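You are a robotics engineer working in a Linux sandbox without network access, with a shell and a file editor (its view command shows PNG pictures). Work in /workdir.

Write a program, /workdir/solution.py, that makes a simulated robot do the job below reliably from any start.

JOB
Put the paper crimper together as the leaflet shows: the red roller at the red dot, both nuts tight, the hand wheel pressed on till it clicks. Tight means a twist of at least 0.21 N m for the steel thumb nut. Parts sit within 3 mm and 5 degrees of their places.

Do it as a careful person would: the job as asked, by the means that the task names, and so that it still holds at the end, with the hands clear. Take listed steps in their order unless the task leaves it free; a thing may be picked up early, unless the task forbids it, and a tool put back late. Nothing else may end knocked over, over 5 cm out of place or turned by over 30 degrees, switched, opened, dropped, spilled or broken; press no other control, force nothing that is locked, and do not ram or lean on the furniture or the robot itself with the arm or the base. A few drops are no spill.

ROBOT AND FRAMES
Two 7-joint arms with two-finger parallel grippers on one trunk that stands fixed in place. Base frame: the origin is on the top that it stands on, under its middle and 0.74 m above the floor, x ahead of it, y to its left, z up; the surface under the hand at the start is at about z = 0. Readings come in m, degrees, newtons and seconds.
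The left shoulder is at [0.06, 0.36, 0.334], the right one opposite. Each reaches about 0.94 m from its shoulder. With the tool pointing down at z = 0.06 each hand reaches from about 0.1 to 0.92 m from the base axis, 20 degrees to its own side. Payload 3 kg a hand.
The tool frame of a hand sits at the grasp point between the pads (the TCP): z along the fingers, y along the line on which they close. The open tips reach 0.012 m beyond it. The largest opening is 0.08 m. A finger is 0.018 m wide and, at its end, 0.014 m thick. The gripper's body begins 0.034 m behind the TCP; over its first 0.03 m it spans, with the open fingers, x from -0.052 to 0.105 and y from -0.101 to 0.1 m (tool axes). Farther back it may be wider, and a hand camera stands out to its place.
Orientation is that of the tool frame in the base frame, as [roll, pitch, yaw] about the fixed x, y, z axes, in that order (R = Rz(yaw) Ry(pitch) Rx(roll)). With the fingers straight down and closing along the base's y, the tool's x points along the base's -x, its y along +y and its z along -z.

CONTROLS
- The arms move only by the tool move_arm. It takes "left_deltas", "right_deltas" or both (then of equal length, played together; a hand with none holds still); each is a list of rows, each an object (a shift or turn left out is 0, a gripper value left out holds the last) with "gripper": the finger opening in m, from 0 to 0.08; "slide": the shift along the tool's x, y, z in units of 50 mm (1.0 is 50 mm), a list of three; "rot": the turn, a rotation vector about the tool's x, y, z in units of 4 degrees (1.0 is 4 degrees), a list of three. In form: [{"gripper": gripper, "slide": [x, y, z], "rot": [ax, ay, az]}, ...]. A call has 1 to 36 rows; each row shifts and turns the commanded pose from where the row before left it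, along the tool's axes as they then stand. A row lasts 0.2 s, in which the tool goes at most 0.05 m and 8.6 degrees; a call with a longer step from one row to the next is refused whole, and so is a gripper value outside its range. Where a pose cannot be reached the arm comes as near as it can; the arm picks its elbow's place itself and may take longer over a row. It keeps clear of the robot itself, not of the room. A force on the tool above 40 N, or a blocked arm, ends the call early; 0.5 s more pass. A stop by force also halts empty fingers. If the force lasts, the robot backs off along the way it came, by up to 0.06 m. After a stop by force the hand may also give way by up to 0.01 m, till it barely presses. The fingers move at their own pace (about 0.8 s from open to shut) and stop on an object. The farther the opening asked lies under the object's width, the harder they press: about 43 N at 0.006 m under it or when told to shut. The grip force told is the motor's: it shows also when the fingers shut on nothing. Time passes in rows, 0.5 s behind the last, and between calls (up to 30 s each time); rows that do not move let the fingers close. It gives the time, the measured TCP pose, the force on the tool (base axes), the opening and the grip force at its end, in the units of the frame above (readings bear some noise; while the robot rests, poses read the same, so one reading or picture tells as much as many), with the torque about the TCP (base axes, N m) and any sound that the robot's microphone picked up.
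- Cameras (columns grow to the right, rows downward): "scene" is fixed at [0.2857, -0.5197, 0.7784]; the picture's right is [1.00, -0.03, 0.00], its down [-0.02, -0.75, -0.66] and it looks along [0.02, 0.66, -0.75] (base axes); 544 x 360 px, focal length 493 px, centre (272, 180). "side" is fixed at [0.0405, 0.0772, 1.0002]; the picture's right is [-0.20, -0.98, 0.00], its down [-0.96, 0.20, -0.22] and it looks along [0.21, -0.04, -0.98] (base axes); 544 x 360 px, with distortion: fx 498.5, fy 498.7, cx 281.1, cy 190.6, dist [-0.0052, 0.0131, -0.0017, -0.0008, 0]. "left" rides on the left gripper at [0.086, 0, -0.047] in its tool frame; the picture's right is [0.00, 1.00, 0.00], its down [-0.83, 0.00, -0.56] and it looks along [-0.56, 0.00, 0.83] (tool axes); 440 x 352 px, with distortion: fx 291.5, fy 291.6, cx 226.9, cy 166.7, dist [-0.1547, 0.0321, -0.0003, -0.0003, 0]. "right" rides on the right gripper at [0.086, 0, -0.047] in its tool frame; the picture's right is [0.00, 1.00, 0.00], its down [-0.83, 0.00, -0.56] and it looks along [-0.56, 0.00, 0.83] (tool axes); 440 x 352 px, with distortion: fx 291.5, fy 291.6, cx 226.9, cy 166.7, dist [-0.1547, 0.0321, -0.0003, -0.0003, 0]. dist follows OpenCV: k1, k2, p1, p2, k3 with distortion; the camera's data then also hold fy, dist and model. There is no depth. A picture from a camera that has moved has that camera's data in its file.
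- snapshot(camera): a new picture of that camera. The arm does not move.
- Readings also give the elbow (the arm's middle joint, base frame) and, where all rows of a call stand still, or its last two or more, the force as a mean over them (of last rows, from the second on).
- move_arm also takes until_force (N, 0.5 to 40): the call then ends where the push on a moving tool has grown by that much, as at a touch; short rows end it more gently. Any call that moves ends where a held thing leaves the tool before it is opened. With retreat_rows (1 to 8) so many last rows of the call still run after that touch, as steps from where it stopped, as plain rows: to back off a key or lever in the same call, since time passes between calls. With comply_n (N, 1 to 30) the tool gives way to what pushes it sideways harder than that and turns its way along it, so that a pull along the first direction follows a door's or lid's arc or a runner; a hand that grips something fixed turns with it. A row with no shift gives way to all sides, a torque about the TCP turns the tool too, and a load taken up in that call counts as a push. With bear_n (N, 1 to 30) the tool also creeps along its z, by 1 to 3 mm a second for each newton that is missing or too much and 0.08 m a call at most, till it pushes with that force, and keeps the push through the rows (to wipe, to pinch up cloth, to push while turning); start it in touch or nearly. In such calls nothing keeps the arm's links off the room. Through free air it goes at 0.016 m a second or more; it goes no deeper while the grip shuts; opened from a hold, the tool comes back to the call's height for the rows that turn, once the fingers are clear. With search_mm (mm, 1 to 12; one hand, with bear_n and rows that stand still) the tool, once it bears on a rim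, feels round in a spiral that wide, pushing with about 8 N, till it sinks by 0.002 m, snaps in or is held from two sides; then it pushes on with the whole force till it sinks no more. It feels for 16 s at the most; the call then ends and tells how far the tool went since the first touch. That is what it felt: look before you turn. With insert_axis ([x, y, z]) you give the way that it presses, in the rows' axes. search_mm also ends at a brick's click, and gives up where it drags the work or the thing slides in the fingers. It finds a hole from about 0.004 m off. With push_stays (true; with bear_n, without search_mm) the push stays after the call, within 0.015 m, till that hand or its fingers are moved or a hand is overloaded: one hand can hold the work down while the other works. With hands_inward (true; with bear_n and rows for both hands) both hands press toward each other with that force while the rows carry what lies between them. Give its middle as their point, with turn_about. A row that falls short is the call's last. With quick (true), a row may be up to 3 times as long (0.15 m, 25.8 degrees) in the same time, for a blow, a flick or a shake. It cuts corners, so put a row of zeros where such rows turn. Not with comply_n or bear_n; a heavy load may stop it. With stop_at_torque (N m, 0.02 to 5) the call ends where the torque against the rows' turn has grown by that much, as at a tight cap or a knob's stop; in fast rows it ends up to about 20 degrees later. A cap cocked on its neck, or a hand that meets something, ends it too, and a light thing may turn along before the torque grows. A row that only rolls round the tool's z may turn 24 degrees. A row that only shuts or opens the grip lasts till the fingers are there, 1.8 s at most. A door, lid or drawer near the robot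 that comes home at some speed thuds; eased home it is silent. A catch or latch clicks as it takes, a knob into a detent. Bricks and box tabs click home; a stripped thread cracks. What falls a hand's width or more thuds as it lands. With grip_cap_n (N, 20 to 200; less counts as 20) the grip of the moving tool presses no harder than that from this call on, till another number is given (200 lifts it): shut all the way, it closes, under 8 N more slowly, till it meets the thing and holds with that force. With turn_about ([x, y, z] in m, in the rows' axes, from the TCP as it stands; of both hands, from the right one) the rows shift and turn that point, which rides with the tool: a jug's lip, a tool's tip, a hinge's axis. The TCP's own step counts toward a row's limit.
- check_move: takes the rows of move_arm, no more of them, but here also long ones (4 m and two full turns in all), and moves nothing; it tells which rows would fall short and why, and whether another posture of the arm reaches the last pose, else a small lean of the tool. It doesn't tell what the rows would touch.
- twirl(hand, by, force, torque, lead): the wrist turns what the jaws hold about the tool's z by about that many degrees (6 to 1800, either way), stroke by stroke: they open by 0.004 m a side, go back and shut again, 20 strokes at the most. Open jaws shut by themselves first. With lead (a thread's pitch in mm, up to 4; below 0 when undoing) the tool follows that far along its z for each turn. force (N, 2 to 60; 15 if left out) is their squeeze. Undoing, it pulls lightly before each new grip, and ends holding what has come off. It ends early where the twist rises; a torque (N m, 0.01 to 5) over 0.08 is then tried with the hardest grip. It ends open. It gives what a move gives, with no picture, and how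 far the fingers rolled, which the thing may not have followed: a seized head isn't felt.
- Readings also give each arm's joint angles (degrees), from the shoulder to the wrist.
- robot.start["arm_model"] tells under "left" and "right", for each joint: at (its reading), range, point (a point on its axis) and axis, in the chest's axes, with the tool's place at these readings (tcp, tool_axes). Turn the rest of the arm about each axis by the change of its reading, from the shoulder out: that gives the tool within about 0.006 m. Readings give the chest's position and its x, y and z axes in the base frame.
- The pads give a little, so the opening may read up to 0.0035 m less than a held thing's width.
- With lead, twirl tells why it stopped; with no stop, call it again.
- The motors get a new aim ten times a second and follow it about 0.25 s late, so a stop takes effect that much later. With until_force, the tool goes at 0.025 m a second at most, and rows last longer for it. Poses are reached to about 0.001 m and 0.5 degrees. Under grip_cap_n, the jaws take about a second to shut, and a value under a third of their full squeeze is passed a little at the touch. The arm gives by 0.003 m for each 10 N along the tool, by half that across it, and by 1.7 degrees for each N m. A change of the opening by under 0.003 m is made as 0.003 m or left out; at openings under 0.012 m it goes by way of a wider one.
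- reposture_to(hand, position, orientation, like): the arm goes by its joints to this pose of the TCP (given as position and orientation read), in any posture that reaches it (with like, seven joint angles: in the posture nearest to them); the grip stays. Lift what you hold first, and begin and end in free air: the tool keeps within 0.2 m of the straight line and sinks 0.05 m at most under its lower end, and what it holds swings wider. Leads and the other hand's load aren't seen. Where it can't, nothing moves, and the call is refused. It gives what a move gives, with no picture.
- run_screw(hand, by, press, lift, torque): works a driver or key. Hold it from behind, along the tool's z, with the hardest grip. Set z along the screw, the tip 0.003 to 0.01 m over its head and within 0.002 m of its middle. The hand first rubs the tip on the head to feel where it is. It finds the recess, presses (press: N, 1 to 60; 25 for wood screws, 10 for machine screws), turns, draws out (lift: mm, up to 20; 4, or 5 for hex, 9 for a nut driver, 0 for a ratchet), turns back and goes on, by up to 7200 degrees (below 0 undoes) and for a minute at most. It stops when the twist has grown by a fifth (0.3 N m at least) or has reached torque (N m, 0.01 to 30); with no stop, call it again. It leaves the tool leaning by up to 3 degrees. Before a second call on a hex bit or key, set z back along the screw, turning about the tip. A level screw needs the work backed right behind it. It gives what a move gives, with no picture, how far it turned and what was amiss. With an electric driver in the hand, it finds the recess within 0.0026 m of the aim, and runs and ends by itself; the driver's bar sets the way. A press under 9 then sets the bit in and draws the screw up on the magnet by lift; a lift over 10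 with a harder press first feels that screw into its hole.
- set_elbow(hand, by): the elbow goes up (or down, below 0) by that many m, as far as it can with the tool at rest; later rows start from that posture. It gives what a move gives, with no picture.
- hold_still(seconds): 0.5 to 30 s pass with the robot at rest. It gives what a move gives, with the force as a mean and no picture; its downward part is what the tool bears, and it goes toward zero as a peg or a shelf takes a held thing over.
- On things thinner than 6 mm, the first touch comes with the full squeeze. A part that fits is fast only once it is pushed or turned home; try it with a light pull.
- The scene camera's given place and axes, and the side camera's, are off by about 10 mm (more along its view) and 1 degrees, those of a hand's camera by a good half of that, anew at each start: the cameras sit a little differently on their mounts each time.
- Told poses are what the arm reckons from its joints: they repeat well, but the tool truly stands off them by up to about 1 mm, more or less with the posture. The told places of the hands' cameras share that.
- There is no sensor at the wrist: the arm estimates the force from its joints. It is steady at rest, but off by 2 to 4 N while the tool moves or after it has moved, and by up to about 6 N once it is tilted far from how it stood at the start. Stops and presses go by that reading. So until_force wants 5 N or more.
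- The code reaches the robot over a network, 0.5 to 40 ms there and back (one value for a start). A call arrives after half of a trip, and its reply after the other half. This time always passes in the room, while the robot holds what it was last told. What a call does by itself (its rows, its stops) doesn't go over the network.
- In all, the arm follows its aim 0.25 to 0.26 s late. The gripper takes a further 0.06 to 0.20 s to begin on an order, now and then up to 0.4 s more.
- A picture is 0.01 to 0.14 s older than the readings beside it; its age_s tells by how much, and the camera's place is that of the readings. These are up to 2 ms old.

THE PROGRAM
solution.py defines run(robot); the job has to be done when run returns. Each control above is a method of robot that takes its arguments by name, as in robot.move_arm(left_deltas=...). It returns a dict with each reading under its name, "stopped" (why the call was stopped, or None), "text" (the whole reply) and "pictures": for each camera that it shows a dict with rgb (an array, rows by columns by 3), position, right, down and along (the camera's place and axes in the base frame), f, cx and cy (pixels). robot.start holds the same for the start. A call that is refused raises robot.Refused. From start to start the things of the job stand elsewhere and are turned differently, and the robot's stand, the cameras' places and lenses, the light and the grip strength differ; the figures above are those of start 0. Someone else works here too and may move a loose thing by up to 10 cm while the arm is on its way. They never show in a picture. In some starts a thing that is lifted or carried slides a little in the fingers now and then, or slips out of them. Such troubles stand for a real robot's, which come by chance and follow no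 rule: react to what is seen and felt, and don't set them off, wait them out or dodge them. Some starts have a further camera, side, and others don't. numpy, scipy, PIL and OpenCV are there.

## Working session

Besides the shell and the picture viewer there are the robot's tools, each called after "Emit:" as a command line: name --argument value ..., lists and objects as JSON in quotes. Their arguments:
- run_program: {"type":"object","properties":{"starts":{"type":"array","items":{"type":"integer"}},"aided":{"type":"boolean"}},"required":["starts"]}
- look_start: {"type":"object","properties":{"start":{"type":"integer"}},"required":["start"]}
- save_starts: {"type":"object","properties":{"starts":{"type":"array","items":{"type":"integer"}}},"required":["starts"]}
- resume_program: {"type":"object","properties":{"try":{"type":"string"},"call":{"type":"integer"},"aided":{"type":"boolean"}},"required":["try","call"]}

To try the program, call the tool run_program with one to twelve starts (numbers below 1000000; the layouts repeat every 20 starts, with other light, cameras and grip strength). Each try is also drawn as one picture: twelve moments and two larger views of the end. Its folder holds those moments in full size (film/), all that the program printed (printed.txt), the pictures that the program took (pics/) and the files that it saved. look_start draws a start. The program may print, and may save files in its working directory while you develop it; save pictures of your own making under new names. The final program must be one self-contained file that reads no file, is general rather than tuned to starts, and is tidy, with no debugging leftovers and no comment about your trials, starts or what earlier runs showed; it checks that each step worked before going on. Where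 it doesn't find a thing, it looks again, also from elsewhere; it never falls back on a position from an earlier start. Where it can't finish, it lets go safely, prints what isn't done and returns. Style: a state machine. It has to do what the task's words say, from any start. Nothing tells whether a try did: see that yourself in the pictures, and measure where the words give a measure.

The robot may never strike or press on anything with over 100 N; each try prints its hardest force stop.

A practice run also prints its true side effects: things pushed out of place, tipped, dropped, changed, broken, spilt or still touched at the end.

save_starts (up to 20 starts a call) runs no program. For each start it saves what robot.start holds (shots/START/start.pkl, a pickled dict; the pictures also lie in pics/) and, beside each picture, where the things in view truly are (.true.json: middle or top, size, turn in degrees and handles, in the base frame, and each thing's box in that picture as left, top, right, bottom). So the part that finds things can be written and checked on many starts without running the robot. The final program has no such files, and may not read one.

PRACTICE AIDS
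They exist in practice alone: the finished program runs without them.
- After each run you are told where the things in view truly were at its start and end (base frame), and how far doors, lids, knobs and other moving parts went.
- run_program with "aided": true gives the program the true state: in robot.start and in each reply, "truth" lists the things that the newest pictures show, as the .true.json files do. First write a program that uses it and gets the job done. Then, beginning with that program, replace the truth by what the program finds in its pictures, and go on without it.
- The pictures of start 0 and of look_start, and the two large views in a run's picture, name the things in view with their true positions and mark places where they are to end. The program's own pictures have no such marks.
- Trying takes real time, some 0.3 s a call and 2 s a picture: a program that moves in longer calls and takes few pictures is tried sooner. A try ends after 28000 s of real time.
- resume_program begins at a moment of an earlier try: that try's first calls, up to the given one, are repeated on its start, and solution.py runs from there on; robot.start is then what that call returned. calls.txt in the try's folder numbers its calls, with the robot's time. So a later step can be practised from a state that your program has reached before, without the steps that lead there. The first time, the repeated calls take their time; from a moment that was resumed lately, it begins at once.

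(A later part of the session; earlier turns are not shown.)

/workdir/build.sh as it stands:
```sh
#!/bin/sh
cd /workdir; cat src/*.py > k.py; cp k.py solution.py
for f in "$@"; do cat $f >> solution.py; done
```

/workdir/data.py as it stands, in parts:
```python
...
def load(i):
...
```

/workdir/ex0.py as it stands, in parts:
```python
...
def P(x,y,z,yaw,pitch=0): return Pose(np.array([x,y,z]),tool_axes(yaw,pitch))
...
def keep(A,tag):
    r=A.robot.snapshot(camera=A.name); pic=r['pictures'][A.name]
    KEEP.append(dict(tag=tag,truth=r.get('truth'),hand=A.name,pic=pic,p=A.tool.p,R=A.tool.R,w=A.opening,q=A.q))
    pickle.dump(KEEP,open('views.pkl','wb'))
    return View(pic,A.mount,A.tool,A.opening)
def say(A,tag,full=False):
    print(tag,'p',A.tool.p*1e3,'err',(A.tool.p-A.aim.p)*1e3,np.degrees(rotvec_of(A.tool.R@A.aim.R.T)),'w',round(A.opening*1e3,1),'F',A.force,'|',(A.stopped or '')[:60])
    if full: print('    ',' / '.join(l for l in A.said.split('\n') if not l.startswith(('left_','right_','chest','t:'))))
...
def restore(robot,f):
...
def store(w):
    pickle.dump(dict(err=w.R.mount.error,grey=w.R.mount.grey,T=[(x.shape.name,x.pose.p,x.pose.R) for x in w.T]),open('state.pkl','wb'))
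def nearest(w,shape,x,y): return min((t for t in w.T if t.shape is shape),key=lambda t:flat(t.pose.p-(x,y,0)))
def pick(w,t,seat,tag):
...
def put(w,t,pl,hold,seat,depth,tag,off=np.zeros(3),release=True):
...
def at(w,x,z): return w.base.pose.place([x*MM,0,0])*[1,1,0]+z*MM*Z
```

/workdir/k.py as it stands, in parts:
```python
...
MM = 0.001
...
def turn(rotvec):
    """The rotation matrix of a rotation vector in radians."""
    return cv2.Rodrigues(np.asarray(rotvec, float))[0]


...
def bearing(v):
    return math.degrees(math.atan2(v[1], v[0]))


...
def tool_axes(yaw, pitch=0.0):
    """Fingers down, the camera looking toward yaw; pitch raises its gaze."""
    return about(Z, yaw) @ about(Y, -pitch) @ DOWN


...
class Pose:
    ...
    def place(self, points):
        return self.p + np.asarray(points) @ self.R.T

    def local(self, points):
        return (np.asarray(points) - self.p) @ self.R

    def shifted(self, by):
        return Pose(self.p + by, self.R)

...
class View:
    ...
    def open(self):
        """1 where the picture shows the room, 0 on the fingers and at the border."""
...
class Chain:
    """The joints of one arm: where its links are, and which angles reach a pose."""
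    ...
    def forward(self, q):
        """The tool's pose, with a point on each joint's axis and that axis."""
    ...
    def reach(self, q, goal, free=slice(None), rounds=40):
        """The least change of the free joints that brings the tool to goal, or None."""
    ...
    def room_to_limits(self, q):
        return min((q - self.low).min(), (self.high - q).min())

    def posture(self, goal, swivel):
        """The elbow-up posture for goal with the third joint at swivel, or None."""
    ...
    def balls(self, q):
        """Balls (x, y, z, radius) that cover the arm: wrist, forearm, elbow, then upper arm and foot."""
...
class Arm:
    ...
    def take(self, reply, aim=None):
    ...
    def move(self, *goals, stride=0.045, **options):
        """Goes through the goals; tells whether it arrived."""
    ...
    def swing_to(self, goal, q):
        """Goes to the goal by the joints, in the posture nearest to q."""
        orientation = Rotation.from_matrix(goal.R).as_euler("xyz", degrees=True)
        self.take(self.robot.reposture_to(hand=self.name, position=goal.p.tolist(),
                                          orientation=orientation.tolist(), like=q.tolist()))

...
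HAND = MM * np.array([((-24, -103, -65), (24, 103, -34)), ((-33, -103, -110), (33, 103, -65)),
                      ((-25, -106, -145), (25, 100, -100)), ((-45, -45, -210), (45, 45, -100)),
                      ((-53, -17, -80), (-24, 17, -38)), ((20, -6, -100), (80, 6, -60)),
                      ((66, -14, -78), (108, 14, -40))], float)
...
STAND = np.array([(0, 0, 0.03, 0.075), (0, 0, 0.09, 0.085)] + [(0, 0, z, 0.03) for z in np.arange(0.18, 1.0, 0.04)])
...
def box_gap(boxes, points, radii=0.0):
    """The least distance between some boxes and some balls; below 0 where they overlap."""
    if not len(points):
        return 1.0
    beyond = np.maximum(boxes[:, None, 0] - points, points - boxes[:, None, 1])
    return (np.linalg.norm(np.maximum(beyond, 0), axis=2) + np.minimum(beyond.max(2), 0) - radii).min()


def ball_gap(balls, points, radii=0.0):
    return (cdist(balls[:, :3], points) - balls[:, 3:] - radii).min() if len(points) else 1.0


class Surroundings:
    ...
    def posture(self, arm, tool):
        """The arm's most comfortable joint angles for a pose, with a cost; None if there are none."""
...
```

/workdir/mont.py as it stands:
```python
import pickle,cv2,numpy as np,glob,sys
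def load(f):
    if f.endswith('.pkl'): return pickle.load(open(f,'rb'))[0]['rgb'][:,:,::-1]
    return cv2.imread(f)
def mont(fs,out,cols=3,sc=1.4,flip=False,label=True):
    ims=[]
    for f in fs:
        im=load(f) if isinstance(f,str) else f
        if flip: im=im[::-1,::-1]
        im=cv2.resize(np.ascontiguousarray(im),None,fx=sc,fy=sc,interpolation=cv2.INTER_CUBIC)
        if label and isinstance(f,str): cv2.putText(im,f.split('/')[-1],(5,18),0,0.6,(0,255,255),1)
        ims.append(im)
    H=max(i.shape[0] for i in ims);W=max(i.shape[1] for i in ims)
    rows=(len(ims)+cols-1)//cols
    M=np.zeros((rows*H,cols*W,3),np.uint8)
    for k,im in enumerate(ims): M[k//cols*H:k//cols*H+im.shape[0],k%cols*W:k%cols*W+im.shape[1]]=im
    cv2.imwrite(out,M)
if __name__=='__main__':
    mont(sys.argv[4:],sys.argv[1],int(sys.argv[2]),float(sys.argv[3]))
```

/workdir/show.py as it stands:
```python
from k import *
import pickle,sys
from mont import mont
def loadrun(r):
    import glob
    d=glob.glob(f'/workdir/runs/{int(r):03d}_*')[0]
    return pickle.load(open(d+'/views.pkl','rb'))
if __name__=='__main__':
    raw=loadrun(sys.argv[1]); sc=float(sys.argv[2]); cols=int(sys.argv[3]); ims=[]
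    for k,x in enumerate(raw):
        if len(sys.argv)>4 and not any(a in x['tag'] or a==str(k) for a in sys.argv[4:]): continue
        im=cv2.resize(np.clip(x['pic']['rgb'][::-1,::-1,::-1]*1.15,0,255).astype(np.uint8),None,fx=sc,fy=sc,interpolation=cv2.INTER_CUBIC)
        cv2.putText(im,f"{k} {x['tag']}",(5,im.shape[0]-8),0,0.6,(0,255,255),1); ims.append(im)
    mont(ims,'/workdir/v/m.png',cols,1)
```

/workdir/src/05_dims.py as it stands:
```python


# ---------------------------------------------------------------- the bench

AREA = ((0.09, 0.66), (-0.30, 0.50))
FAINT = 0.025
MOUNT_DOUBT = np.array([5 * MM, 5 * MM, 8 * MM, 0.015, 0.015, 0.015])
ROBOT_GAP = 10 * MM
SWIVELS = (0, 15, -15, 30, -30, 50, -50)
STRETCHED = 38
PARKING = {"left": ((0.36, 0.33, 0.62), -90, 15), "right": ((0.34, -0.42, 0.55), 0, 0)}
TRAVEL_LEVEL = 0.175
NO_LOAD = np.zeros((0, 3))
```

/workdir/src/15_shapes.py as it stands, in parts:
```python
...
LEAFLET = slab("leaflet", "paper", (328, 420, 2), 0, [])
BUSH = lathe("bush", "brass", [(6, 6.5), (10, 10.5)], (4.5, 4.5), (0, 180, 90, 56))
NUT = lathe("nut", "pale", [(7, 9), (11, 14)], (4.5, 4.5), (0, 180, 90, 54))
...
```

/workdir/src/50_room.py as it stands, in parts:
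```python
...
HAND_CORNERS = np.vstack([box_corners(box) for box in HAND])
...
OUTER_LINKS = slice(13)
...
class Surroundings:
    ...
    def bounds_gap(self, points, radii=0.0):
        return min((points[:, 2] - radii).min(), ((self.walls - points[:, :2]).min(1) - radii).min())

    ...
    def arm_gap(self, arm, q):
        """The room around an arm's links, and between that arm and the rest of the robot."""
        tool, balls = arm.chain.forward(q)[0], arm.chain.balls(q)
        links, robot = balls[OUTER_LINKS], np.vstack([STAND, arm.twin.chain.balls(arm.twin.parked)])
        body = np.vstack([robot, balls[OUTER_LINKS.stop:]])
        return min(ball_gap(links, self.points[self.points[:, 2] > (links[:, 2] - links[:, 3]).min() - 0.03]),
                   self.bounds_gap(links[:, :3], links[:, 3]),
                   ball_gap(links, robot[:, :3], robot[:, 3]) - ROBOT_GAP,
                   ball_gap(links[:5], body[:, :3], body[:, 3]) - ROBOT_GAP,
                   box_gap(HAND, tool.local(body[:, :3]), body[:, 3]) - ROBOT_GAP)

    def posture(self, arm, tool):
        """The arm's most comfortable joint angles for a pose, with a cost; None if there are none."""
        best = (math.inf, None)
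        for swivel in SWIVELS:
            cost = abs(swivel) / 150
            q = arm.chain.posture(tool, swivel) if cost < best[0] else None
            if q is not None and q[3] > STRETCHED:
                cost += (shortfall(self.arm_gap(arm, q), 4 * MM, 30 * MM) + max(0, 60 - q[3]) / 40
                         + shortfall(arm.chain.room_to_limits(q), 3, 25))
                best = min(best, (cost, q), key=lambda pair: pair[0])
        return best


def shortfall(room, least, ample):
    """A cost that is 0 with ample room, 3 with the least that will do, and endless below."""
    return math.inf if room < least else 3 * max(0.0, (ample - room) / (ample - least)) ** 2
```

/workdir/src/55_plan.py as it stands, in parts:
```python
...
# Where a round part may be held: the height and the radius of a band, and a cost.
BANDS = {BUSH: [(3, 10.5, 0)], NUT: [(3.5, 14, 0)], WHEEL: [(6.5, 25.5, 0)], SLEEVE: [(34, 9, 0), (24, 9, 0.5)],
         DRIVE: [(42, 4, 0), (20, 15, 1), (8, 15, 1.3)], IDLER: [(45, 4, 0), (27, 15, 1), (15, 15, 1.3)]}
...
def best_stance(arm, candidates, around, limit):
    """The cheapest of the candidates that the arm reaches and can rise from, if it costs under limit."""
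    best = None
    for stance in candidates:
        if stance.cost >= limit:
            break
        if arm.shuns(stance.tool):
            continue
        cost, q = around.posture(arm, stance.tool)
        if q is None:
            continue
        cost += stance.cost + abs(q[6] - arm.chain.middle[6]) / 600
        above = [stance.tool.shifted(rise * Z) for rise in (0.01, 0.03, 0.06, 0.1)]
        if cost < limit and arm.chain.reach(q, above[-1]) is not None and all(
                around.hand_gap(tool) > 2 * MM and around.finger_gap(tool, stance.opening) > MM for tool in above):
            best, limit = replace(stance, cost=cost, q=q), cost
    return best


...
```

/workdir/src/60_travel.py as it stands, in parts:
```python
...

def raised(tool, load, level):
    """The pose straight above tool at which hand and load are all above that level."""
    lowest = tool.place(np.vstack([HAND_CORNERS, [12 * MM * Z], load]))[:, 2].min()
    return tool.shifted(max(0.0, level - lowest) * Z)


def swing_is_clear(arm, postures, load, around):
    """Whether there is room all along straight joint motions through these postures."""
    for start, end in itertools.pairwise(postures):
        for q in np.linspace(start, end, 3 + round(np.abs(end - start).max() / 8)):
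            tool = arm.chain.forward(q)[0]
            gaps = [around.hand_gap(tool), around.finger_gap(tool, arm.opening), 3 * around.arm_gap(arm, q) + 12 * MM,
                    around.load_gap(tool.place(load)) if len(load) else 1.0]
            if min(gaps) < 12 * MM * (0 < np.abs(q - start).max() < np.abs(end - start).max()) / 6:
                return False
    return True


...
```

View /workdir/v/m.png

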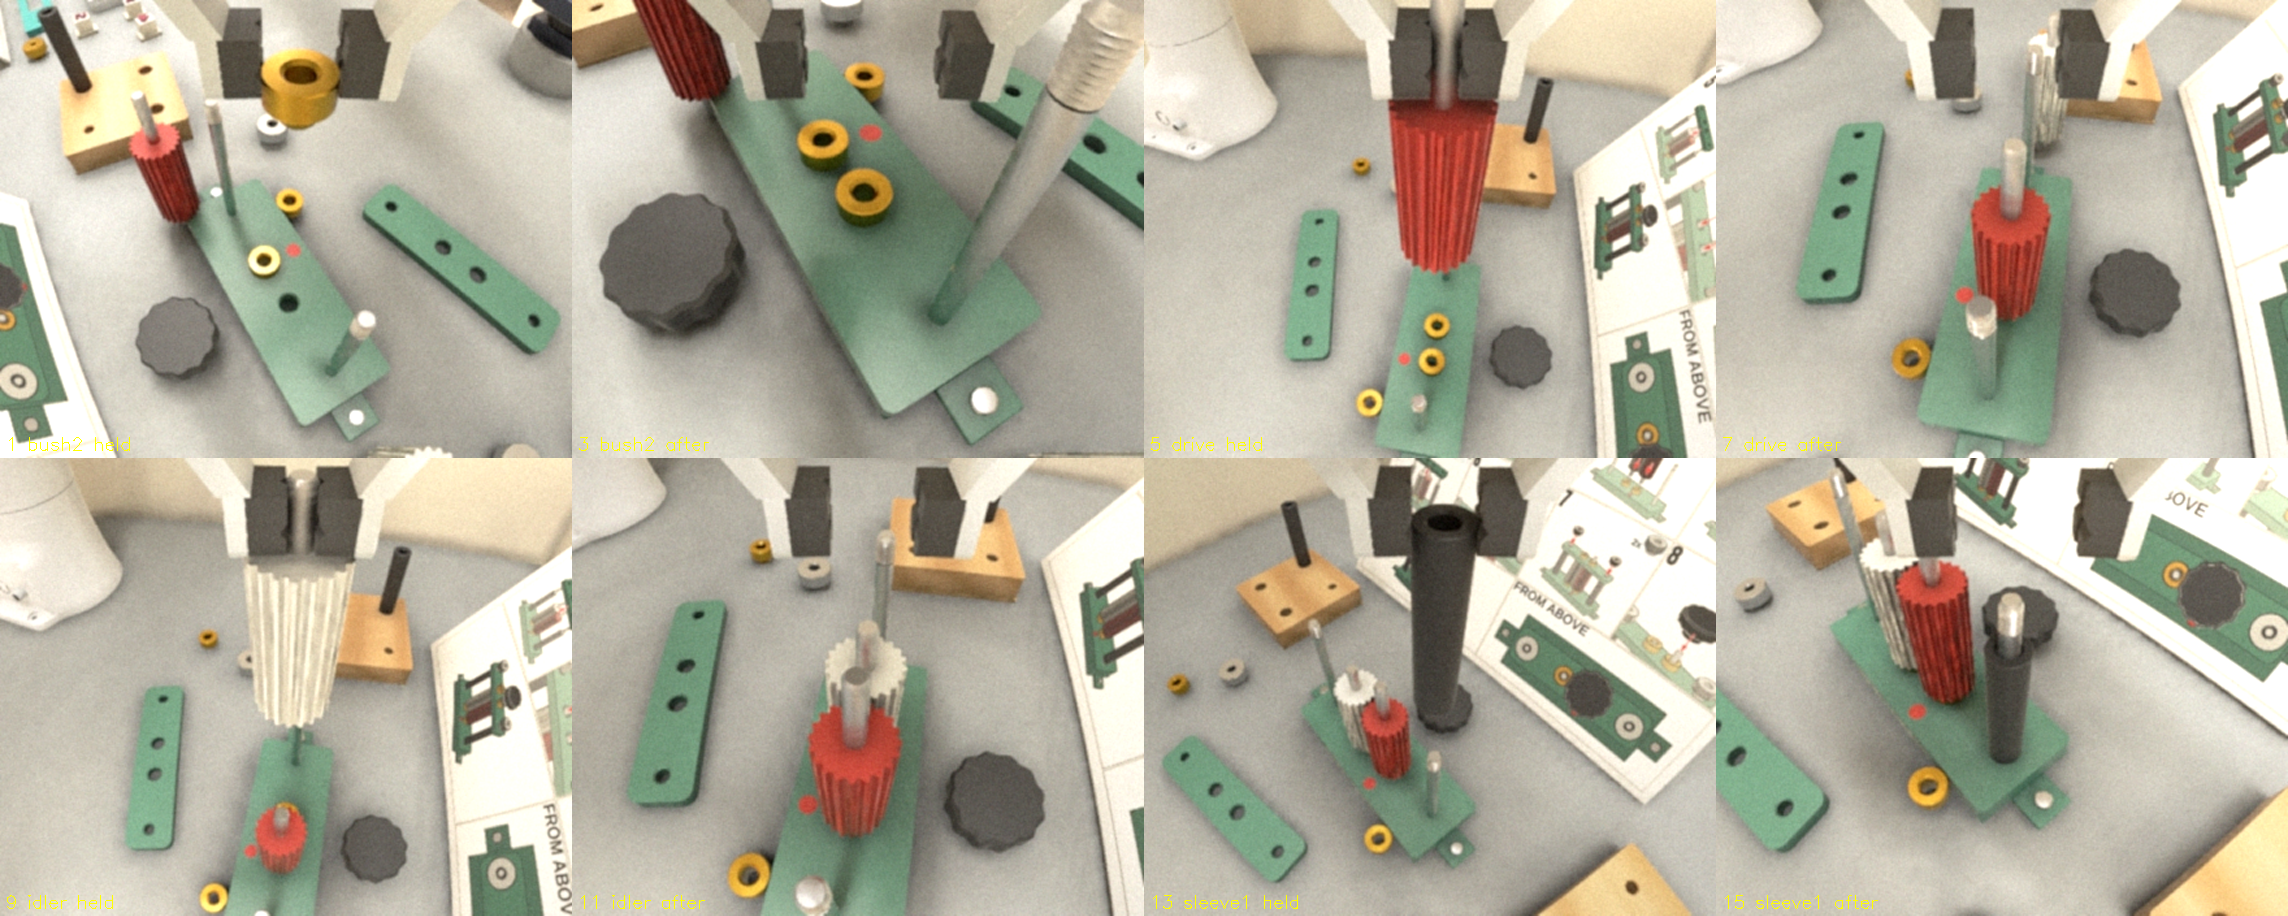

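Emit:
resume_program --try "014_start18" --call 126

```text
start 18: the program crashed; ended at 319 s after 44 calls; force stops 0; side effects: none; picture: runs/015_start18/film.png
truly, at the start (base frame, m): brass bush middle [0.289, 0.275, 0.008], turned -116.0 degrees; brass bush middle [0.497, 0.214, 0.008], turned 10.0 degrees; spacer sleeve middle [0.483, 0.342, 0.066], turned -87.0 degrees; idle roller middle [0.414, 0.206, 0.055], turned 110.0 degrees; brass bush middle [0.365, 0.02, 0.008], turned -20.0 degrees; brass bush middle [0.382, -0.036, 0.008], turned 86.0 degrees; spacer sleeve middle [0.471, -0.19, 0.066], turned -99.0 degrees; drive roller middle [0.44, -0.014, 0.062], turned -60.0 degrees; bearing plate middle [0.281, 0.126, 0.005], turned -76.0 degrees; steel thumb nut middle [0.344, 0.249, 0.009], turned -143.0 degrees; steel thumb nut middle [0.337, -0.056, 0.009], turned 22.0 degrees; hand wheel middle [0.48, 0.077, 0.014], turned -93.0 degrees; paper crimper leaflet middle [0.643, 0.111, 0.133], turned -88.0 degrees; parts block middle [0.445, -0.155, 0.022], turned -99.0 degrees; heart tile middle [0.378, -0.283, 0.013], turned -86.0 degrees; brass thumb nut middle [0.508, -0.33, 0.009], turned 90.0 degrees
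truly, at the end (base frame, m): brass bush middle [0.289, 0.275, 0.008], turned -116.0 degrees; brass bush middle [0.408, 0.091, 0.019], turned -90.0 degrees; spacer sleeve middle [0.408, 0.141, 0.058], turned -37.0 degrees; idle roller middle [0.408, 0.091, 0.062], turned 109.0 degrees; brass bush middle [0.365, 0.02, 0.008], turned -20.0 degrees; spacer sleeve middle [0.408, 0.009, 0.058], turned -119.0 degrees; drive roller middle [0.409, 0.06, 0.069], turned -50.0 degrees; bearing plate middle [0.408, 0.075, 0.103], turned -90.0 degrees; steel thumb nut middle [0.344, 0.249, 0.009], turned -143.0 degrees; steel thumb nut middle [0.337, -0.056, 0.009], turned 22.0 degrees; hand wheel middle [0.48, 0.077, 0.014], turned -93.0 degrees; paper crimper leaflet middle [0.643, 0.111, 0.133], turned -88.0 degrees; parts block middle [0.445, -0.155, 0.022], turned -99.0 degrees; parts block middle [0.453, 0.31, 0.022], turned -87.0 degrees; heart tile middle [0.378, -0.283, 0.013], turned -86.0 degrees
5  13.2] err [-0.64 -0.23 -0.3 ] [-0.05  0.19 -0.01] w 40.0 F [-1.8  1.3  1.1] | 
  inhand [-0.39  0.55 -0.07] 0.42
  base [ 0.28 -0.    0.  ]
  over p [406.2  75.8 150. ] err [-0.92  0.59  0.8 ] [-0.2   0.3  -0.04] w 40.0 F [-0.7  0.5 -1.6] | 
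  touch p [407.4  75.5 119.7] err [0. 0. 0.] [0. 0. 0.] w 40.0 F [ 1.1 -0.3 -1.6] | stopped in row 10 (right hand): the force on the tool change
  above seat [0.24 0.26 8.5 ]
  search p [408.5  74.7 111.3] err [0. 0. 0.] [0. 0. 0.] w 40.0 F [ 0.4  0.7 -0.8] | stopped in row 2 (right hand): it sank and bears again, or i
     right joints allow a turn about the tool's z of: [190.0, -210.0] / the right tool went since the first touch: [0.0012, -0.0006, 0.0001] / stopped in row 2 (right hand): it sank and bears again, or is held from two sides; the commanded pose is now the measured one
  above seat [ 1.35 -0.48  0.1 ]
  open p [408.5  74.7 111.2] err [ 0.   0.  -0.1] [0. 0. 0.] w 53.8 F [ 0.9  0.4 -1.4] | 
== bush3 cost 1.0 hold [ 0.  0. 15.] yaws 119.99999999999999 90.0 pitch 0.0
Traceback (most recent call last):
  File "solution.py", line 1004, in run
    seat=at(w,x,z); pl,hold=pick(w,t,seat,tag); put(w,t,pl,hold,seat,d,tag); store(w)
                            ~~~~^^^^^^^^^^^^^^
  File "solution.py", line 977, in pick
    travel(A,pl.pick.tool,pl.pick.q,Surroundings(w.T,w.walls)); A.grip(pl.pick.opening)
    ~~~~~~^^^^^^^^^^^^^^^^^^^^^^^^^^^^^^^^^^^^^^^^^^^^^^^^^^^^
  File "solution.py", line 919, in travel
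    arm.swing_to(end if posture is postures[-1] else arm.chain.forward(posture)[0], posture)
    ~~~~~~~~~~~~^^^^^^^^^^^^^^^^^^^^^^^^^^^^^^^^^^^^^^^^^^^^^^^^^^^^^^^^^^^^^^^^^^^^^^^^^^^^
  File "solution.py", line 679, in swing_to
    self.take(self.robot.reposture_to(hand=self.name, position=goal.p.tolist(),
              ~~~~~~~~~~~~~~~~~~~~~~~^^^^^^^^^^^^^^^^^^^^^^^^^^^^^^^^^^^^^^^^^^
Refused: it found no way there; nothing moved
```

```bash
cd /workdir
cat > ex1.py <<'EOF'
def run(robot):
    w=restore(robot,'/workdir/runs/015_start18/state.pkl'); A=w.R
    g=P(.38,0.0,.3,0); A.move(A.aim.shifted(.15*Z)); A.swing_to(g,A.chain.posture(g,0))
    rng=np.random.default_rng(0); out=[]
    for k in range(260):
        x,y=(rng.uniform(.17,.36),rng.uniform(.18,.42)) if k<150 else (rng.uniform(.1,.24),rng.uniform(-.3,.15))
        g=P(x,y,rng.choice([.02,.1,.19]),rng.uniform(-110,170))
        mid=P(.40,y*.7,g.p[2],bearing(-g.R[:,0]))
        rows=A.rows([mid,g],0.03,20.0)
        if len(rows)>36: continue
        r=robot.check_move(right_deltas=rows)
        out.append((rows,r['text'],{k:v for k,v in r.items() if k!='text'}))
    pickle.dump((A.q,w.L.q,A.aim.p,A.aim.R,out),open('chk.pkl','wb'))
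    for o in [o for o in out if 'short' in o[1]][:2]+out[:1]: print(o[1],o[2])
EOF
./build.sh ex0.py ex1.py; tail -1 runs/015_start18/calls.txt
```

```text
169 319.2 s move_arm
```

Emit:
resume_program --try "015_start18" --call 168

```text
start 18: the program ran to its end; ended at 314 s after 263 calls; force stops 0; side effects: none; picture: runs/016_start18/film.png
truly, at the start (base frame, m): brass bush middle [0.289, 0.275, 0.008], turned -116.0 degrees; brass bush middle [0.497, 0.214, 0.008], turned 10.0 degrees; spacer sleeve middle [0.483, 0.342, 0.066], turned -87.0 degrees; idle roller middle [0.414, 0.206, 0.055], turned 110.0 degrees; brass bush middle [0.365, 0.02, 0.008], turned -20.0 degrees; brass bush middle [0.382, -0.036, 0.008], turned 86.0 degrees; spacer sleeve middle [0.471, -0.19, 0.066], turned -99.0 degrees; drive roller middle [0.44, -0.014, 0.062], turned -60.0 degrees; bearing plate middle [0.281, 0.126, 0.005], turned -76.0 degrees; steel thumb nut middle [0.344, 0.249, 0.009], turned -143.0 degrees; steel thumb nut middle [0.337, -0.056, 0.009], turned 22.0 degrees; hand wheel middle [0.48, 0.077, 0.014], turned -93.0 degrees; paper crimper leaflet middle [0.643, 0.111, 0.133], turned -88.0 degrees; parts block middle [0.445, -0.155, 0.022], turned -99.0 degrees; heart tile middle [0.378, -0.283, 0.013], turned -86.0 degrees; brass thumb nut middle [0.508, -0.33, 0.009], turned 90.0 degrees
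truly, at the end (base frame, m): brass bush middle [0.289, 0.275, 0.008], turned -116.0 degrees; spacer sleeve middle [0.408, 0.141, 0.058], turned -37.0 degrees; idle roller middle [0.408, 0.091, 0.062], turned 109.0 degrees; brass bush middle [0.365, 0.02, 0.008], turned -20.0 degrees; spacer sleeve middle [0.408, 0.009, 0.058], turned -119.0 degrees; drive roller middle [0.409, 0.06, 0.069], turned -50.0 degrees; bearing plate middle [0.408, 0.075, 0.103], turned -90.0 degrees; steel thumb nut middle [0.344, 0.249, 0.009], turned -143.0 degrees; steel thumb nut middle [0.337, -0.056, 0.009], turned 22.0 degrees; hand wheel middle [0.48, 0.077, 0.014], turned -93.0 degrees; parts block middle [0.445, -0.155, 0.022], turned -99.0 degrees; paper crimper leaflet middle [0.643, 0.111, 0.133], turned -88.0 degrees; heart tile middle [0.378, -0.283, 0.013], turned -86.0 degrees; parts block middle [0.453, 0.31, 0.022], turned -87.0 degrees; letter n tile middle [0.378, -0.34, 0.013], turned -93.0 degrees; letter s tile middle [0.443, -0.34, 0.013], turned -93.0 degrees
right hand would fall short: row 11, 12, 13, 14, 15, 16 (row 11: the arm would meet the robot's body; short by 0.024 m and 8.0 degrees; another posture of the arm reaches the last pose) {'stopped': None, 'right hand would fall short': "row 11, 12, 13, 14, 15, 16 (row 11: the arm would meet the robot's body; short by 0.024 m and 8.0 degrees; another posture of the arm reaches the last pose)", 'pictures': {}}
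right hand would fall short: row 19 (row 19: the arm is stretched; short by 0.006 m and 0.0 degrees; no clear posture reaches the last pose from here; it does with the tool turned by [29.0, 8.0, 0.0] degrees about the base axes) {'stopped': None, 'right hand would fall short': 'row 19 (row 19: the arm is stretched; short by 0.006 m and 0.0 degrees; no clear posture reaches the last pose from here; it does with the tool turned by [29.0, 8.0, 0.0] degrees about the base axes)', 'pictures': {}}
right hand would fall short: row 11, 12, 13, 14, 15, 16 (row 11: the arm would meet the robot's body; short by 0.024 m and 8.0 degrees; another posture of the arm reaches the last pose) {'stopped': None, 'right hand would fall short': "row 11, 12, 13, 14, 15, 16 (row 11: the arm would meet the robot's body; short by 0.024 m and 8.0 degrees; another posture of the arm reaches the last pose)", 'pictures': {}}
```

```bash
cd /workdir && cat > t5.py <<'EOF'
from k import *
import pickle,re
np.set_printoptions(precision=0,suppress=True,linewidth=200)
d=pickle.load(open('shots/0/start.pkl','rb'))
ch={n:Chain(d['arm_model'][n],Pose(np.array(d['chest position']),np.array(d['chest axes']).T)) for n in ('left','right')}
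q0,ql,p0,R0,out=pickle.load(open('runs/016_start18/chk.pkl','rb'))
LB=ch['left'].balls(ql); C=ch['right']
def gaps(q):
    t=C.forward(q)[0]; b=C.balls(q); links=b[:13]
    f=lambda B:(ball_gap(links,B[:,:3],B[:,3]),box_gap(HAND,t.local(B[:,:3]),B[:,3]))
    return np.array([*f(LB),*f(STAND),ball_gap(links[:5],b[13:,:3],b[13:,3]),box_gap(HAND,t.local(b[13:,:3]),b[13:,3])])*1e3
ok=[];bad=[]
for rows,text,_ in out:
    m=re.search(r'\(row (\d+): ([^;]*);',text); n=int(m.group(1)) if m else 999
    q=q0.copy(); T=Pose(p0,R0); G=[]
    for i,r in enumerate(rows[:n]):
        T=T@Pose(np.array(r['slide'])*.05,turn(np.radians(r['rot'])*4)); q=C.reach(q,T)
        if q is None: break
        G.append(gaps(q))
    if q is None: continue
    if m and 'meet' in m.group(2): bad.append((G[-1],G[-2],T.p,bearing(-T.R[:,0]),m.group(2)))
    elif not m: ok.append((np.min(G,0),T.p,bearing(-T.R[:,0])))
    else: print(m.group(2),q[3].round(),end='; ')
print(len(ok),len(bad),'cols: links-L hand-L links-stand hand-stand links-own hand-own')
for b in sorted(bad,key=lambda b:-b[0].min())[:28]: print('bad',b[0],b[1],b[2]*1e3,round(b[3]),b[4][19:])
for b in sorted(ok,key=lambda b:b[0].min())[:10]: print('ok',b[0],b[1]*1e3,round(b[2]))
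EOF
python3 t5.py
```

```text
joint 2, 4 at its end (1 is at the shoulder) 183.0; joint 4, 6 at its end (1 is at the shoulder) 185.0; joint 4 at its end (1 is at the shoulder) 182.0; joint 4 at its end (1 is at the shoulder) 183.0; joint 2, 4 at its end (1 is at the shoulder) 182.0; joint 2, 4 at its end (1 is at the shoulder) 182.0; joint 4 at its end (1 is at the shoulder) 185.0; joint 4 at its end (1 is at the shoulder) 182.0; joint 4 at its end (1 is at the shoulder) 184.0; joint 2, 4 at its end (1 is at the shoulder) 184.0; joint 2, 4 at its end (1 is at the shoulder) 184.0; joint 2, 4 at its end (1 is at the shoulder) 183.0; joint 2, 4 at its end (1 is at the shoulder) 186.0; joint 4 at its end (1 is at the shoulder) 184.0; joint 4 at its end (1 is at the shoulder) 185.0; joint 4 at its end (1 is at the shoulder) 183.0; joint 4, 6 at its end (1 is at the shoulder) 185.0; joint 2, 4 at its end (1 is at the shoulder) 184.0; joint 4 at its end (1 is at the shoulder) 182.0; joint 2, 4 at its end (1 is at the shoulder) 184.0; joint 4 at its end (1 is at the shoulder) 183.0; joint 2, 4 at its end (1 is at the shoulder) 183.0; joint 4 at its end (1 is at the shoulder) 184.0; joint 4 at its end (1 is at the shoulder) 183.0; joint 4, 6 at its end (1 is at the shoulder) 185.0; joint 2, 4 at its end (1 is at the shoulder) 182.0; joint 2, 4 at its end (1 is at the shoulder) 183.0; joint 4 at its end (1 is at the shoulder) 185.0; joint 2, 4 at its end (1 is at the shoulder) 183.0; joint 2, 4 at its end (1 is at the shoulder) 182.0; 151 75 cols: links-L hand-L links-stand hand-stand links-own hand-own
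bad [242. 198. 158. 141. 215. 292.] [258. 210. 168. 164. 232. 304.] [286.   1. 190.] -108 the robot's body
bad [224. 166. 124. 275. 348. 435.] [233. 177. 135. 261. 343. 423.] [400. 145. 190.] -110 the robot's body
bad [200. 146. 105. 297. 361. 448.] [211. 153. 118. 278. 355. 436.] [400. 196. 190.] -107 the robot's body
bad [200. 144. 105. 293. 362. 446.] [211. 154. 117. 276. 356. 434.] [400. 197. 190.] -102 the robot's body
bad [184. 136.  94. 310. 369. 454.] [198. 140. 105. 290. 363. 443.] [400. 229. 190.] -102 the robot's body
bad [180. 129.  92. 310. 372. 453.] [194. 137. 103. 295. 366. 444.] [398. 243. 201.] -91 the robot's body
bad [175. 127.  87. 315. 374. 455.] [188. 133.  98. 300. 369. 447.] [398. 253. 200.] -89 the robot's body
bad [218. 199.  84. 251. 357. 436.] [220. 202.  93. 237. 352. 428.] [400. 171.  20.] -105 the robot's body
bad [171. 130.  84. 322. 376. 458.] [184. 131.  95. 303. 370. 449.] [400. 260. 190.] -95 the robot's body
bad [174. 151.  82. 283. 370. 449.] [183. 151.  90. 269. 365. 441.] [400. 236. 100.] -92 the robot's body
bad [165. 140.  79. 293. 373. 452.] [175. 141.  87. 277. 368. 445.] [398. 253. 117.] -88 the robot's body
bad [125.  79. 117. 192. 337. 420.] [150. 102. 119. 207. 339. 421.] [297. 168. 190.] -90 the robot's body
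bad [204. 184.  79. 261. 364. 442.] [207. 193.  88. 247. 359. 434.] [400. 200.  20.] -99 the robot's body
bad [154. 129.  74. 266. 369. 446.] [177. 153.  84. 277. 369. 446.] [377. 243. 100.] -86 the robot's body
bad [105.  87.  72. 179. 349. 426.] [133. 109.  79. 192. 349. 425.] [297. 206. 100.] -83 the other arm
bad [173. 150.  67. 258. 371. 446.] [190. 171.  74. 255. 367. 442.] [379. 240.  20.] -87 the robot's body
bad [117.  59.  78. 261. 367. 447.] [144.  86.  86. 268. 366. 445.] [329. 257. 190.] -84 the robot's body
bad [ 72.  49.  80. 218. 361. 429.] [ 99.  75.  88. 227. 359. 426.] [280. 252. 190.] -54 the other arm
bad [ 95.  48.  51. 250. 374. 450.] [121.  77.  61. 258. 373. 449.] [324. 289. 100.] -74 the other arm
bad [115. 109.  48. 171. 352. 427.] [142. 134.  59. 185. 352. 426.] [298. 205.  20.] -85 the robot's body
bad [ 78.  42.  73. 235. 366. 434.] [102.  66.  80. 242. 365. 431.] [291. 268. 190.] -56 the other arm
bad [ 99.  69.  38. 237. 375. 450.] [124.  90.  49. 242. 374. 448.] [317. 290.  20.] -69 the other arm
bad [ 96.  36.  47. 299. 384. 461.] [119.  62.  57. 295. 382. 459.] [347. 338. 100.] -71 the other arm
bad [ 88.  63.  34. 223. 374. 448.] [114.  81.  45. 233. 373. 448.] [298. 290.  20.] -63 the other arm
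bad [ 53.  26.  62. 271. 381. 440.] [ 74.  53.  72. 273. 380. 439.] [270. 341. 190.] 151 the other arm
bad [ 34.  22.  64. 245. 376. 436.] [ 59.  49.  75. 248. 374. 435.] [251. 321. 190.] 151 the other arm
bad [ 52.  39.  21. 222. 377. 452.] [ 79.  55.  32. 231. 376. 451.] [271. 314.  20.] -57 the other arm
bad [ 42.  19.  50. 152. 359. 440.] [ 66.  44.  60. 163. 358. 440.] [235. 253.  20.] 61 the robot's body
ok [135. 130.  18. -66. 211. 241.] [106.  64.  20.] 144
ok [224. 248.  36. -48. 120. 149.] [141. -32.  20.] 96
ok [171. 152.  29. -38. 178. 227.] [134.  29.  20.] 37
ok [ 44. -36.  29. 244. 305. 335.] [322. 402. 100.] -35
ok [275. 256. 114.  92. -29.  24.] [ 136. -189.   20.] 102
ok [324. 276. 187. 160. -27.  34.] [ 224. -266.   20.] -107
ok [197. 186.  30. -25. 153. 189.] [138.   3.  20.] 49
ok [137. 114.  30. -24. 210. 240.] [123.  63.  20.] -5
ok [-23. -23.  31. 243. 302. 334.] [260. 399.  20.] 146
ok [ 45. -22.  48. 244. 304. 338.] [287. 347. 100.] 54
```

```bash
cd /workdir && cat >> t5.py <<'EOF'
print()
for z in (0.023,0.1,0.19):
  for sw in (0,-15,15):
    q=C.posture(Pose(np.array([.289,.275,z]),tool_axes(120)),sw); print(z,sw,q,gaps(q))
print(ql)
EOF
python3 t5.py | tail -10; grep -v "joints allow" runs/015_start18/printed.txt | cut -c1-130 | head -10
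```

```text
0.023 0 [ 70.  48.   0.  95.  -0.  37. -50.] [ 84.  88.  36. 206. 369. 444.]
0.023 -15 [ 84.  49. -15.  95.  18.  39. -61.] [ 84.  88.  -7. 206. 365. 444.]
0.023 15 [ 57.  49.  15.  95. -18.  39. -39.] [ 84.  88.  83. 206. 370. 444.]
0.1 0 [ 70.  39.   0.  98.  -0.  44. -50.] [ 75.  63.  44. 211. 367. 443.]
0.1 -15 [ 83.  40. -15.  97.  14.  44. -58.] [ 64.  63.  11. 211. 364. 444.]
0.1 15 [ 57.  40.  15.  97. -14.  44. -42.] [ 75.  63.  81. 211. 367. 443.]
0.19 0 [ 70.  31.   0.  97.  -0.  53. -50.] [ 75.  39.  60. 237. 368. 442.]
0.19 -15 [ 83.  31. -15.  97.  10.  53. -56.] [ 75.  39.  36. 237. 366. 440.]
0.19 15 [ 57.  31.  15.  97. -10.  53. -44.] [ 75.  39.  86. 237. 368. 445.]
[-38. -50.  14. 115.  12. 113.  66.]
== sleeve2 cost 1.5 hold [ 5.9   0.   43.48] yaws 70.0 119.99999999999999 pitch 9.999999999999975
  refit [0.13 0.67 0.  ] 0.59
  down p [482.6 340.9 108.7] err [ 0.07 -0.14 -1.15] [ 0.03 -0.22 -0.03] w 32.0 F [-1.6  0.2 -0.8] | 
  shut p [482.6 340.9 108.8] err [ 0.07 -0.14 -1.05] [ 0.03 -0.22 -0.03] w 17.0 F [-1.5  0.3 -0.6] | 
  inhand [-0.58  0.44  0.2 ] 0.58
  base [-0.61  1.79  0.  ]
  over p [409.  139.6 213.1] err [ 0.3  -0.24 -0.6 ] [ 0.05 -0.09  0.28] w 17.0 F [-2.   2.3 -0.1] | 
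  touch p [409.3 139.8 101. ] err [0. 0. 0.] [0. 0. 0.] w 17.0 F [-1.4 -0.8  0. ] | stopped in row 31 (right hand): the force on t
  above seat [ 0.7  -0.07  0.29]
  open p [409.2 139.8 100.8] err [-0.1  0.  -0.2] [0. 0. 0.] w 32.0 F [-1.4 -0.8 -0.9] | 
```

```bash
cd /workdir && python3 - <<'EOF'
s=open('src/50_room.py').read()
i=s.index('        links, robot = balls'); j=s.index('    def posture(self')
s=s[:i]+'''        links, own = balls[OUTER_LINKS], balls[OUTER_LINKS.stop:]
        twin = arm.twin.chain.balls(arm.twin.parked)
        to_robot = min(ball_gap(links, twin[:, :3], twin[:, 3]), ball_gap(links, STAND[:, :3], STAND[:, 3]),
                       box_gap(HAND, tool.local(twin[:, :3]), twin[:, 3]))
        return min(ball_gap(links, self.points[self.points[:, 2] > (links[:, 2] - links[:, 3]).min() - 0.03]),
                   self.bounds_gap(links[:, :3], links[:, 3]), (to_robot - ROBOT_GAP) / 2,
                   ball_gap(links[:5], own[:, :3], own[:, 3]), box_gap(HAND, tool.local(own[:, :3]), own[:, 3]))

'''+s[j:]
s=s.replace('''                cost += (shortfall(self.arm_gap(arm, q), 4 * MM, 30 * MM) + max(0, 60 - q[3]) / 40
                         + shortfall(arm.chain.room_to_limits(q), 3, 25))
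''','''                above = arm.chain.reach(q, raised(tool, NO_LOAD, TRAVEL_LEVEL))
                if above is None:
                    continue
                cost += (shortfall(min(self.arm_gap(arm, q), self.arm_gap(arm, above)), 4 * MM, 30 * MM)
                         + shortfall(arm.chain.room_to_limits(q), 3, 25) + max(0, 60 - q[3]) / 40)
''')
s+='''

def raised(tool, load, level):
    """The pose straight above tool at which hand and load are all above that level."""
    lowest = tool.place(np.vstack([HAND_CORNERS, [12 * MM * Z], load]))[:, 2].min()
    return tool.shifted(max(0.0, level - lowest) * Z)
'''
open('src/50_room.py','w').write(s)
s=open('src/60_travel.py').read()
i=s.index('def raised'); j=s.index('def swing_is_clear'); s=s[:i]+s[j:]
open('src/60_travel.py','w').write(s)
s=open('src/05_dims.py').read().replace("ROBOT_GAP = 10","ROBOT_GAP = 20"); open('src/05_dims.py','w').write(s)
s=open('src/55_plan.py').read().replace("arm.chain.reach(q, above[-1]) is not None and all(","all(").replace("(3, 10.5, 0)","(3.5, 10.5, 0)"); open('src/55_plan.py','w').write(s)
s=open('src/15_shapes.py').read().replace("[(6, 6.5), (10, 10.5)]","[(7, 6.0), (9, 10.5)]"); open('src/15_shapes.py','w').write(s)
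EOF
cat > ex1.py <<'EOF'
STRETCHED=28
def run(robot):
    w=restore(robot,'/workdir/runs/015_start18/state.pkl'); A=w.R
    for t,x,z,d,tag in ((nearest(w,BUSH,.289,.275),-15.5,109,.03,'bush3'),(nearest(w,BUSH,.365,.02),15.5,109,.016,'bush4')):
        seat=at(w,x,z); pl,hold=pick(w,t,seat,tag); put(w,t,pl,hold,seat,d,tag); store(w)
    t=nearest(w,NUT,.337,-.056); seat=at(w,-66,117); tag='nut1'
    pl,hold=pick(w,t,seat,tag)
    g=Pose(seat-pl.put.tool.R@hold.p,pl.put.tool.R); A.move(g.shifted(.05*Z)); keep(A,'nut above'); A.move(g.shifted(.022*Z),stride=.01); say(A,'over'); keep(A,'nut over')
    A.move(g,stride=0.002,until_force=6); say(A,'touch'); print((A.tool@hold).p*1e3); keep(A,'nut touch'); t.pose=A.tool@hold; store(w)
EOF
./build.sh ex0.py ex1.py
```

```text
(no output)
```

Emit:
resume_program --try "015_start18" --call 168

```text
start 18: the program crashed; ended at 357 s after 21 calls; force stops 0; side effects: none; picture: runs/017_start18/film.png
truly, at the start (base frame, m): brass bush middle [0.289, 0.275, 0.008], turned -116.0 degrees; brass bush middle [0.497, 0.214, 0.008], turned 10.0 degrees; spacer sleeve middle [0.483, 0.342, 0.066], turned -87.0 degrees; idle roller middle [0.414, 0.206, 0.055], turned 110.0 degrees; brass bush middle [0.365, 0.02, 0.008], turned -20.0 degrees; brass bush middle [0.382, -0.036, 0.008], turned 86.0 degrees; spacer sleeve middle [0.471, -0.19, 0.066], turned -99.0 degrees; drive roller middle [0.44, -0.014, 0.062], turned -60.0 degrees; bearing plate middle [0.281, 0.126, 0.005], turned -76.0 degrees; steel thumb nut middle [0.344, 0.249, 0.009], turned -143.0 degrees; steel thumb nut middle [0.337, -0.056, 0.009], turned 22.0 degrees; hand wheel middle [0.48, 0.077, 0.014], turned -93.0 degrees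; paper crimper leaflet middle [0.643, 0.111, 0.133], turned -88.0 degrees; parts block middle [0.445, -0.155, 0.022], turned -99.0 degrees; heart tile middle [0.378, -0.283, 0.013], turned -86.0 degrees; brass thumb nut middle [0.508, -0.33, 0.009], turned 90.0 degrees
truly, at the end (base frame, m): brass bush middle [0.408, 0.06, 0.109], turned -175.0 degrees; spacer sleeve middle [0.408, 0.141, 0.058], turned -37.0 degrees; idle roller middle [0.408, 0.091, 0.062], turned 109.0 degrees; brass bush middle [0.365, 0.02, 0.008], turned -20.0 degrees; spacer sleeve middle [0.408, 0.009, 0.058], turned -119.0 degrees; drive roller middle [0.409, 0.06, 0.069], turned -50.0 degrees; bearing plate middle [0.408, 0.075, 0.103], turned -90.0 degrees; steel thumb nut middle [0.344, 0.249, 0.009], turned -143.0 degrees; steel thumb nut middle [0.337, -0.056, 0.009], turned 22.0 degrees; hand wheel middle [0.48, 0.077, 0.014], turned -93.0 degrees; paper crimper leaflet middle [0.643, 0.111, 0.133], turned -88.0 degrees; parts block middle [0.445, -0.155, 0.022], turned -99.0 degrees; parts block middle [0.453, 0.31, 0.022], turned -87.0 degrees; heart tile middle [0.378, -0.283, 0.013], turned -86.0 degrees; letter n tile middle [0.378, -0.34, 0.013], turned -93.0 degrees; letter s tile middle [0.443, -0.34, 0.013], turned -93.0 degrees
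== bush3 cost 1.1 hold [ 0.   0.  15.5] yaws 150.0 90.0 pitch 0.0
  refit [0.19 0.78 0.  ] 0.57
  down p [290.  275.7  24.2] err [ 0.81 -0.08  0.7 ] [ 0.05  0.09 -0.1 ] w 34.9 F [ 0.2 -0.1  0.3] | 
  shut p [290.  275.6  24.2] err [ 0.81 -0.18  0.7 ] [ 0.05  0.09 -0.1 ] w 19.8 F [ 0.1 -0.3  0.3] | 
  inhand [-0.4  -0.38  0.15] 0.37
  base [ 0.35 -0.72  0.  ]
  over p [407.7  59.1 158.7] err [-0.16 -0.06  0.5 ] [-0.1 -0.1  0.1] w 19.8 F [-1.   0.2 -0.8] | 
  touch p [407.9  59.7 125.2] err [0. 0. 0.] [0. 0. 0.] w 19.8 F [-0.2 -1.9  0.4] | stopped in row 11 (right hand): the force on the tool change
  above seat [ 0.06  0.51 -0.  ]
  open p [407.9  59.7 125.2] err [0. 0. 0.] [0. 0. 0.] w 34.6 F [-0.3 -1.8 -0.1] | 
Traceback (most recent call last):
  File "solution.py", line 1007, in run
    seat=at(w,x,z); pl,hold=pick(w,t,seat,tag); put(w,t,pl,hold,seat,d,tag); store(w)
                            ~~~~^^^^^^^^^^^^^^
  File "solution.py", line 979, in pick
    print('==',tag,'cost %.1f'%pl.cost,'hold',pl.hold.p*1e3,'yaws',bearing(-pl.pick.tool.R[:,0]),bearing(-pl.put.tool.R[:,0]),'pitch',angle_between(pl.pick.tool.axis,-Z))
                               ^^^^^^^
AttributeError: 'NoneType' object has no attribute 'cost'
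```

```bash
cd /workdir && cat > ex1.py <<'EOF'
STRETCHED=28
def run(robot):
    w=restore(robot,'/workdir/runs/017_start18/state.pkl'); A=w.R
    t=nearest(w,NUT,.337,-.056); seat=at(w,-66,117); tag='nut1'
    pl,hold=pick(w,t,seat,tag)
    g=Pose(seat-pl.put.tool.R@hold.p,pl.put.tool.R); A.move(g.shifted(.05*Z)); keep(A,'nut above'); A.move(g.shifted(.022*Z),stride=.01); say(A,'over'); keep(A,'nut over')
    A.move(g,stride=0.002,until_force=6); say(A,'touch'); print((A.tool@hold).p*1e3); keep(A,'nut touch'); t.pose=A.tool@hold; store(w)
    for k in range(3):
        A.take(robot.twirl(hand='right',by=720,lead=1.25,torque=0.3,force=15)); say(A,'twirl',True); print(A.tool.p[2],bearing(-A.tool.R[:,0])); keep(A,'twirled')
EOF
./build.sh ex0.py ex1.py; tail -1 runs/017_start18/calls.txt
```

```text
189 356.9 s snapshot
```

Emit:
resume_program --try "017_start18" --call 189

```text
start 18: the program ran to its end; ended at 533 s after 26 calls; force stops 0; side effects: none; picture: runs/018_start18/film.png
truly, at the start (base frame, m): brass bush middle [0.289, 0.275, 0.008], turned -116.0 degrees; brass bush middle [0.497, 0.214, 0.008], turned 10.0 degrees; spacer sleeve middle [0.483, 0.342, 0.066], turned -87.0 degrees; idle roller middle [0.414, 0.206, 0.055], turned 110.0 degrees; brass bush middle [0.365, 0.02, 0.008], turned -20.0 degrees; brass bush middle [0.382, -0.036, 0.008], turned 86.0 degrees; spacer sleeve middle [0.471, -0.19, 0.066], turned -99.0 degrees; drive roller middle [0.44, -0.014, 0.062], turned -60.0 degrees; bearing plate middle [0.281, 0.126, 0.005], turned -76.0 degrees; steel thumb nut middle [0.344, 0.249, 0.009], turned -143.0 degrees; steel thumb nut middle [0.337, -0.056, 0.009], turned 22.0 degrees; hand wheel middle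 [0.48, 0.077, 0.014], turned -93.0 degrees; paper crimper leaflet middle [0.643, 0.111, 0.133], turned -88.0 degrees; parts block middle [0.445, -0.155, 0.022], turned -99.0 degrees; heart tile middle [0.378, -0.283, 0.013], turned -86.0 degrees; brass thumb nut middle [0.508, -0.33, 0.009], turned 90.0 degrees
truly, at the end (base frame, m): brass bush middle [0.408, 0.06, 0.109], turned -175.0 degrees; spacer sleeve middle [0.408, 0.141, 0.058], turned -37.0 degrees; idle roller middle [0.408, 0.091, 0.062], turned 109.0 degrees; brass bush middle [0.365, 0.02, 0.008], turned -20.0 degrees; spacer sleeve middle [0.408, 0.009, 0.058], turned -119.0 degrees; drive roller middle [0.409, 0.06, 0.069], turned -50.0 degrees; bearing plate middle [0.408, 0.075, 0.103], turned -90.0 degrees; steel thumb nut middle [0.344, 0.249, 0.009], turned -143.0 degrees; steel thumb nut middle [0.408, 0.009, 0.117], turned 44.0 degrees; hand wheel middle [0.48, 0.077, 0.014], turned -93.0 degrees; parts block middle [0.445, -0.155, 0.022], turned -99.0 degrees; paper crimper leaflet middle [0.643, 0.111, 0.133], turned -88.0 degrees; heart tile middle [0.378, -0.283, 0.013], turned -86.0 degrees; parts block middle [0.453, 0.31, 0.022], turned -87.0 degrees; letter n tile middle [0.378, -0.34, 0.013], turned -93.0 degrees; letter s tile middle [0.443, -0.34, 0.013], turned -93.0 degrees
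== nut1 cost 0.4 hold [0.  0.  8.5] yaws 80.0 90.0 pitch 0.0
  refit [0.32 0.03 0.  ] 0.38
  down p [337.  -55.9  17.6] err [-0.32  0.07  0.1 ] [ 0.08 -0.12 -0.  ] w 41.6 F [-1.1  1.1  0.5] | 
  shut p [337.  -56.   17.5] err [-0.32 -0.03  0.  ] [ 0.08 -0.12 -0.4 ] w 27.5 F [-0.8  0.9  0.3] | 
  inhand [-0.64 -0.11 -0.1 ] 0.24
over p [407.4   8.5 147.6] err [-0.49 -0.9  -0.  ] [-0.   0.2  0.3] w 27.5 F [-0.6  1.3 -0.9] | 
touch p [408.1   9.4 132.9] err [0. 0. 0.] [0. 0. 0.] w 27.5 F [-0.7  1.7  0.6] | stopped in row 9 (right hand): the force on the tool changed
[408.07   9.37 124.3 ]
twirl p [408.2   9.5 130.9] err [0. 0. 0.] [0. 0. 0.] w 43.5 F [-0.6  1.2 -0.3] | 
     fingers rolled: 720.0 / strokes: 6
0.1309 89.4
twirl p [408.1   8.9 129.6] err [0. 0. 0.] [0. 0. 0.] w 42.9 F [-0.7 -0.2 -0.9] | 
     fingers rolled: 720.0 / strokes: 6
0.1296 88.8
twirl p [408.2   9.  125.9] err [0. 0. 0.] [0. 0. 0.] w 41.9 F [ 1.1  1.1 -0.5] | 
     fingers rolled: 720.0 / strokes: 6
0.1259 88.8
```

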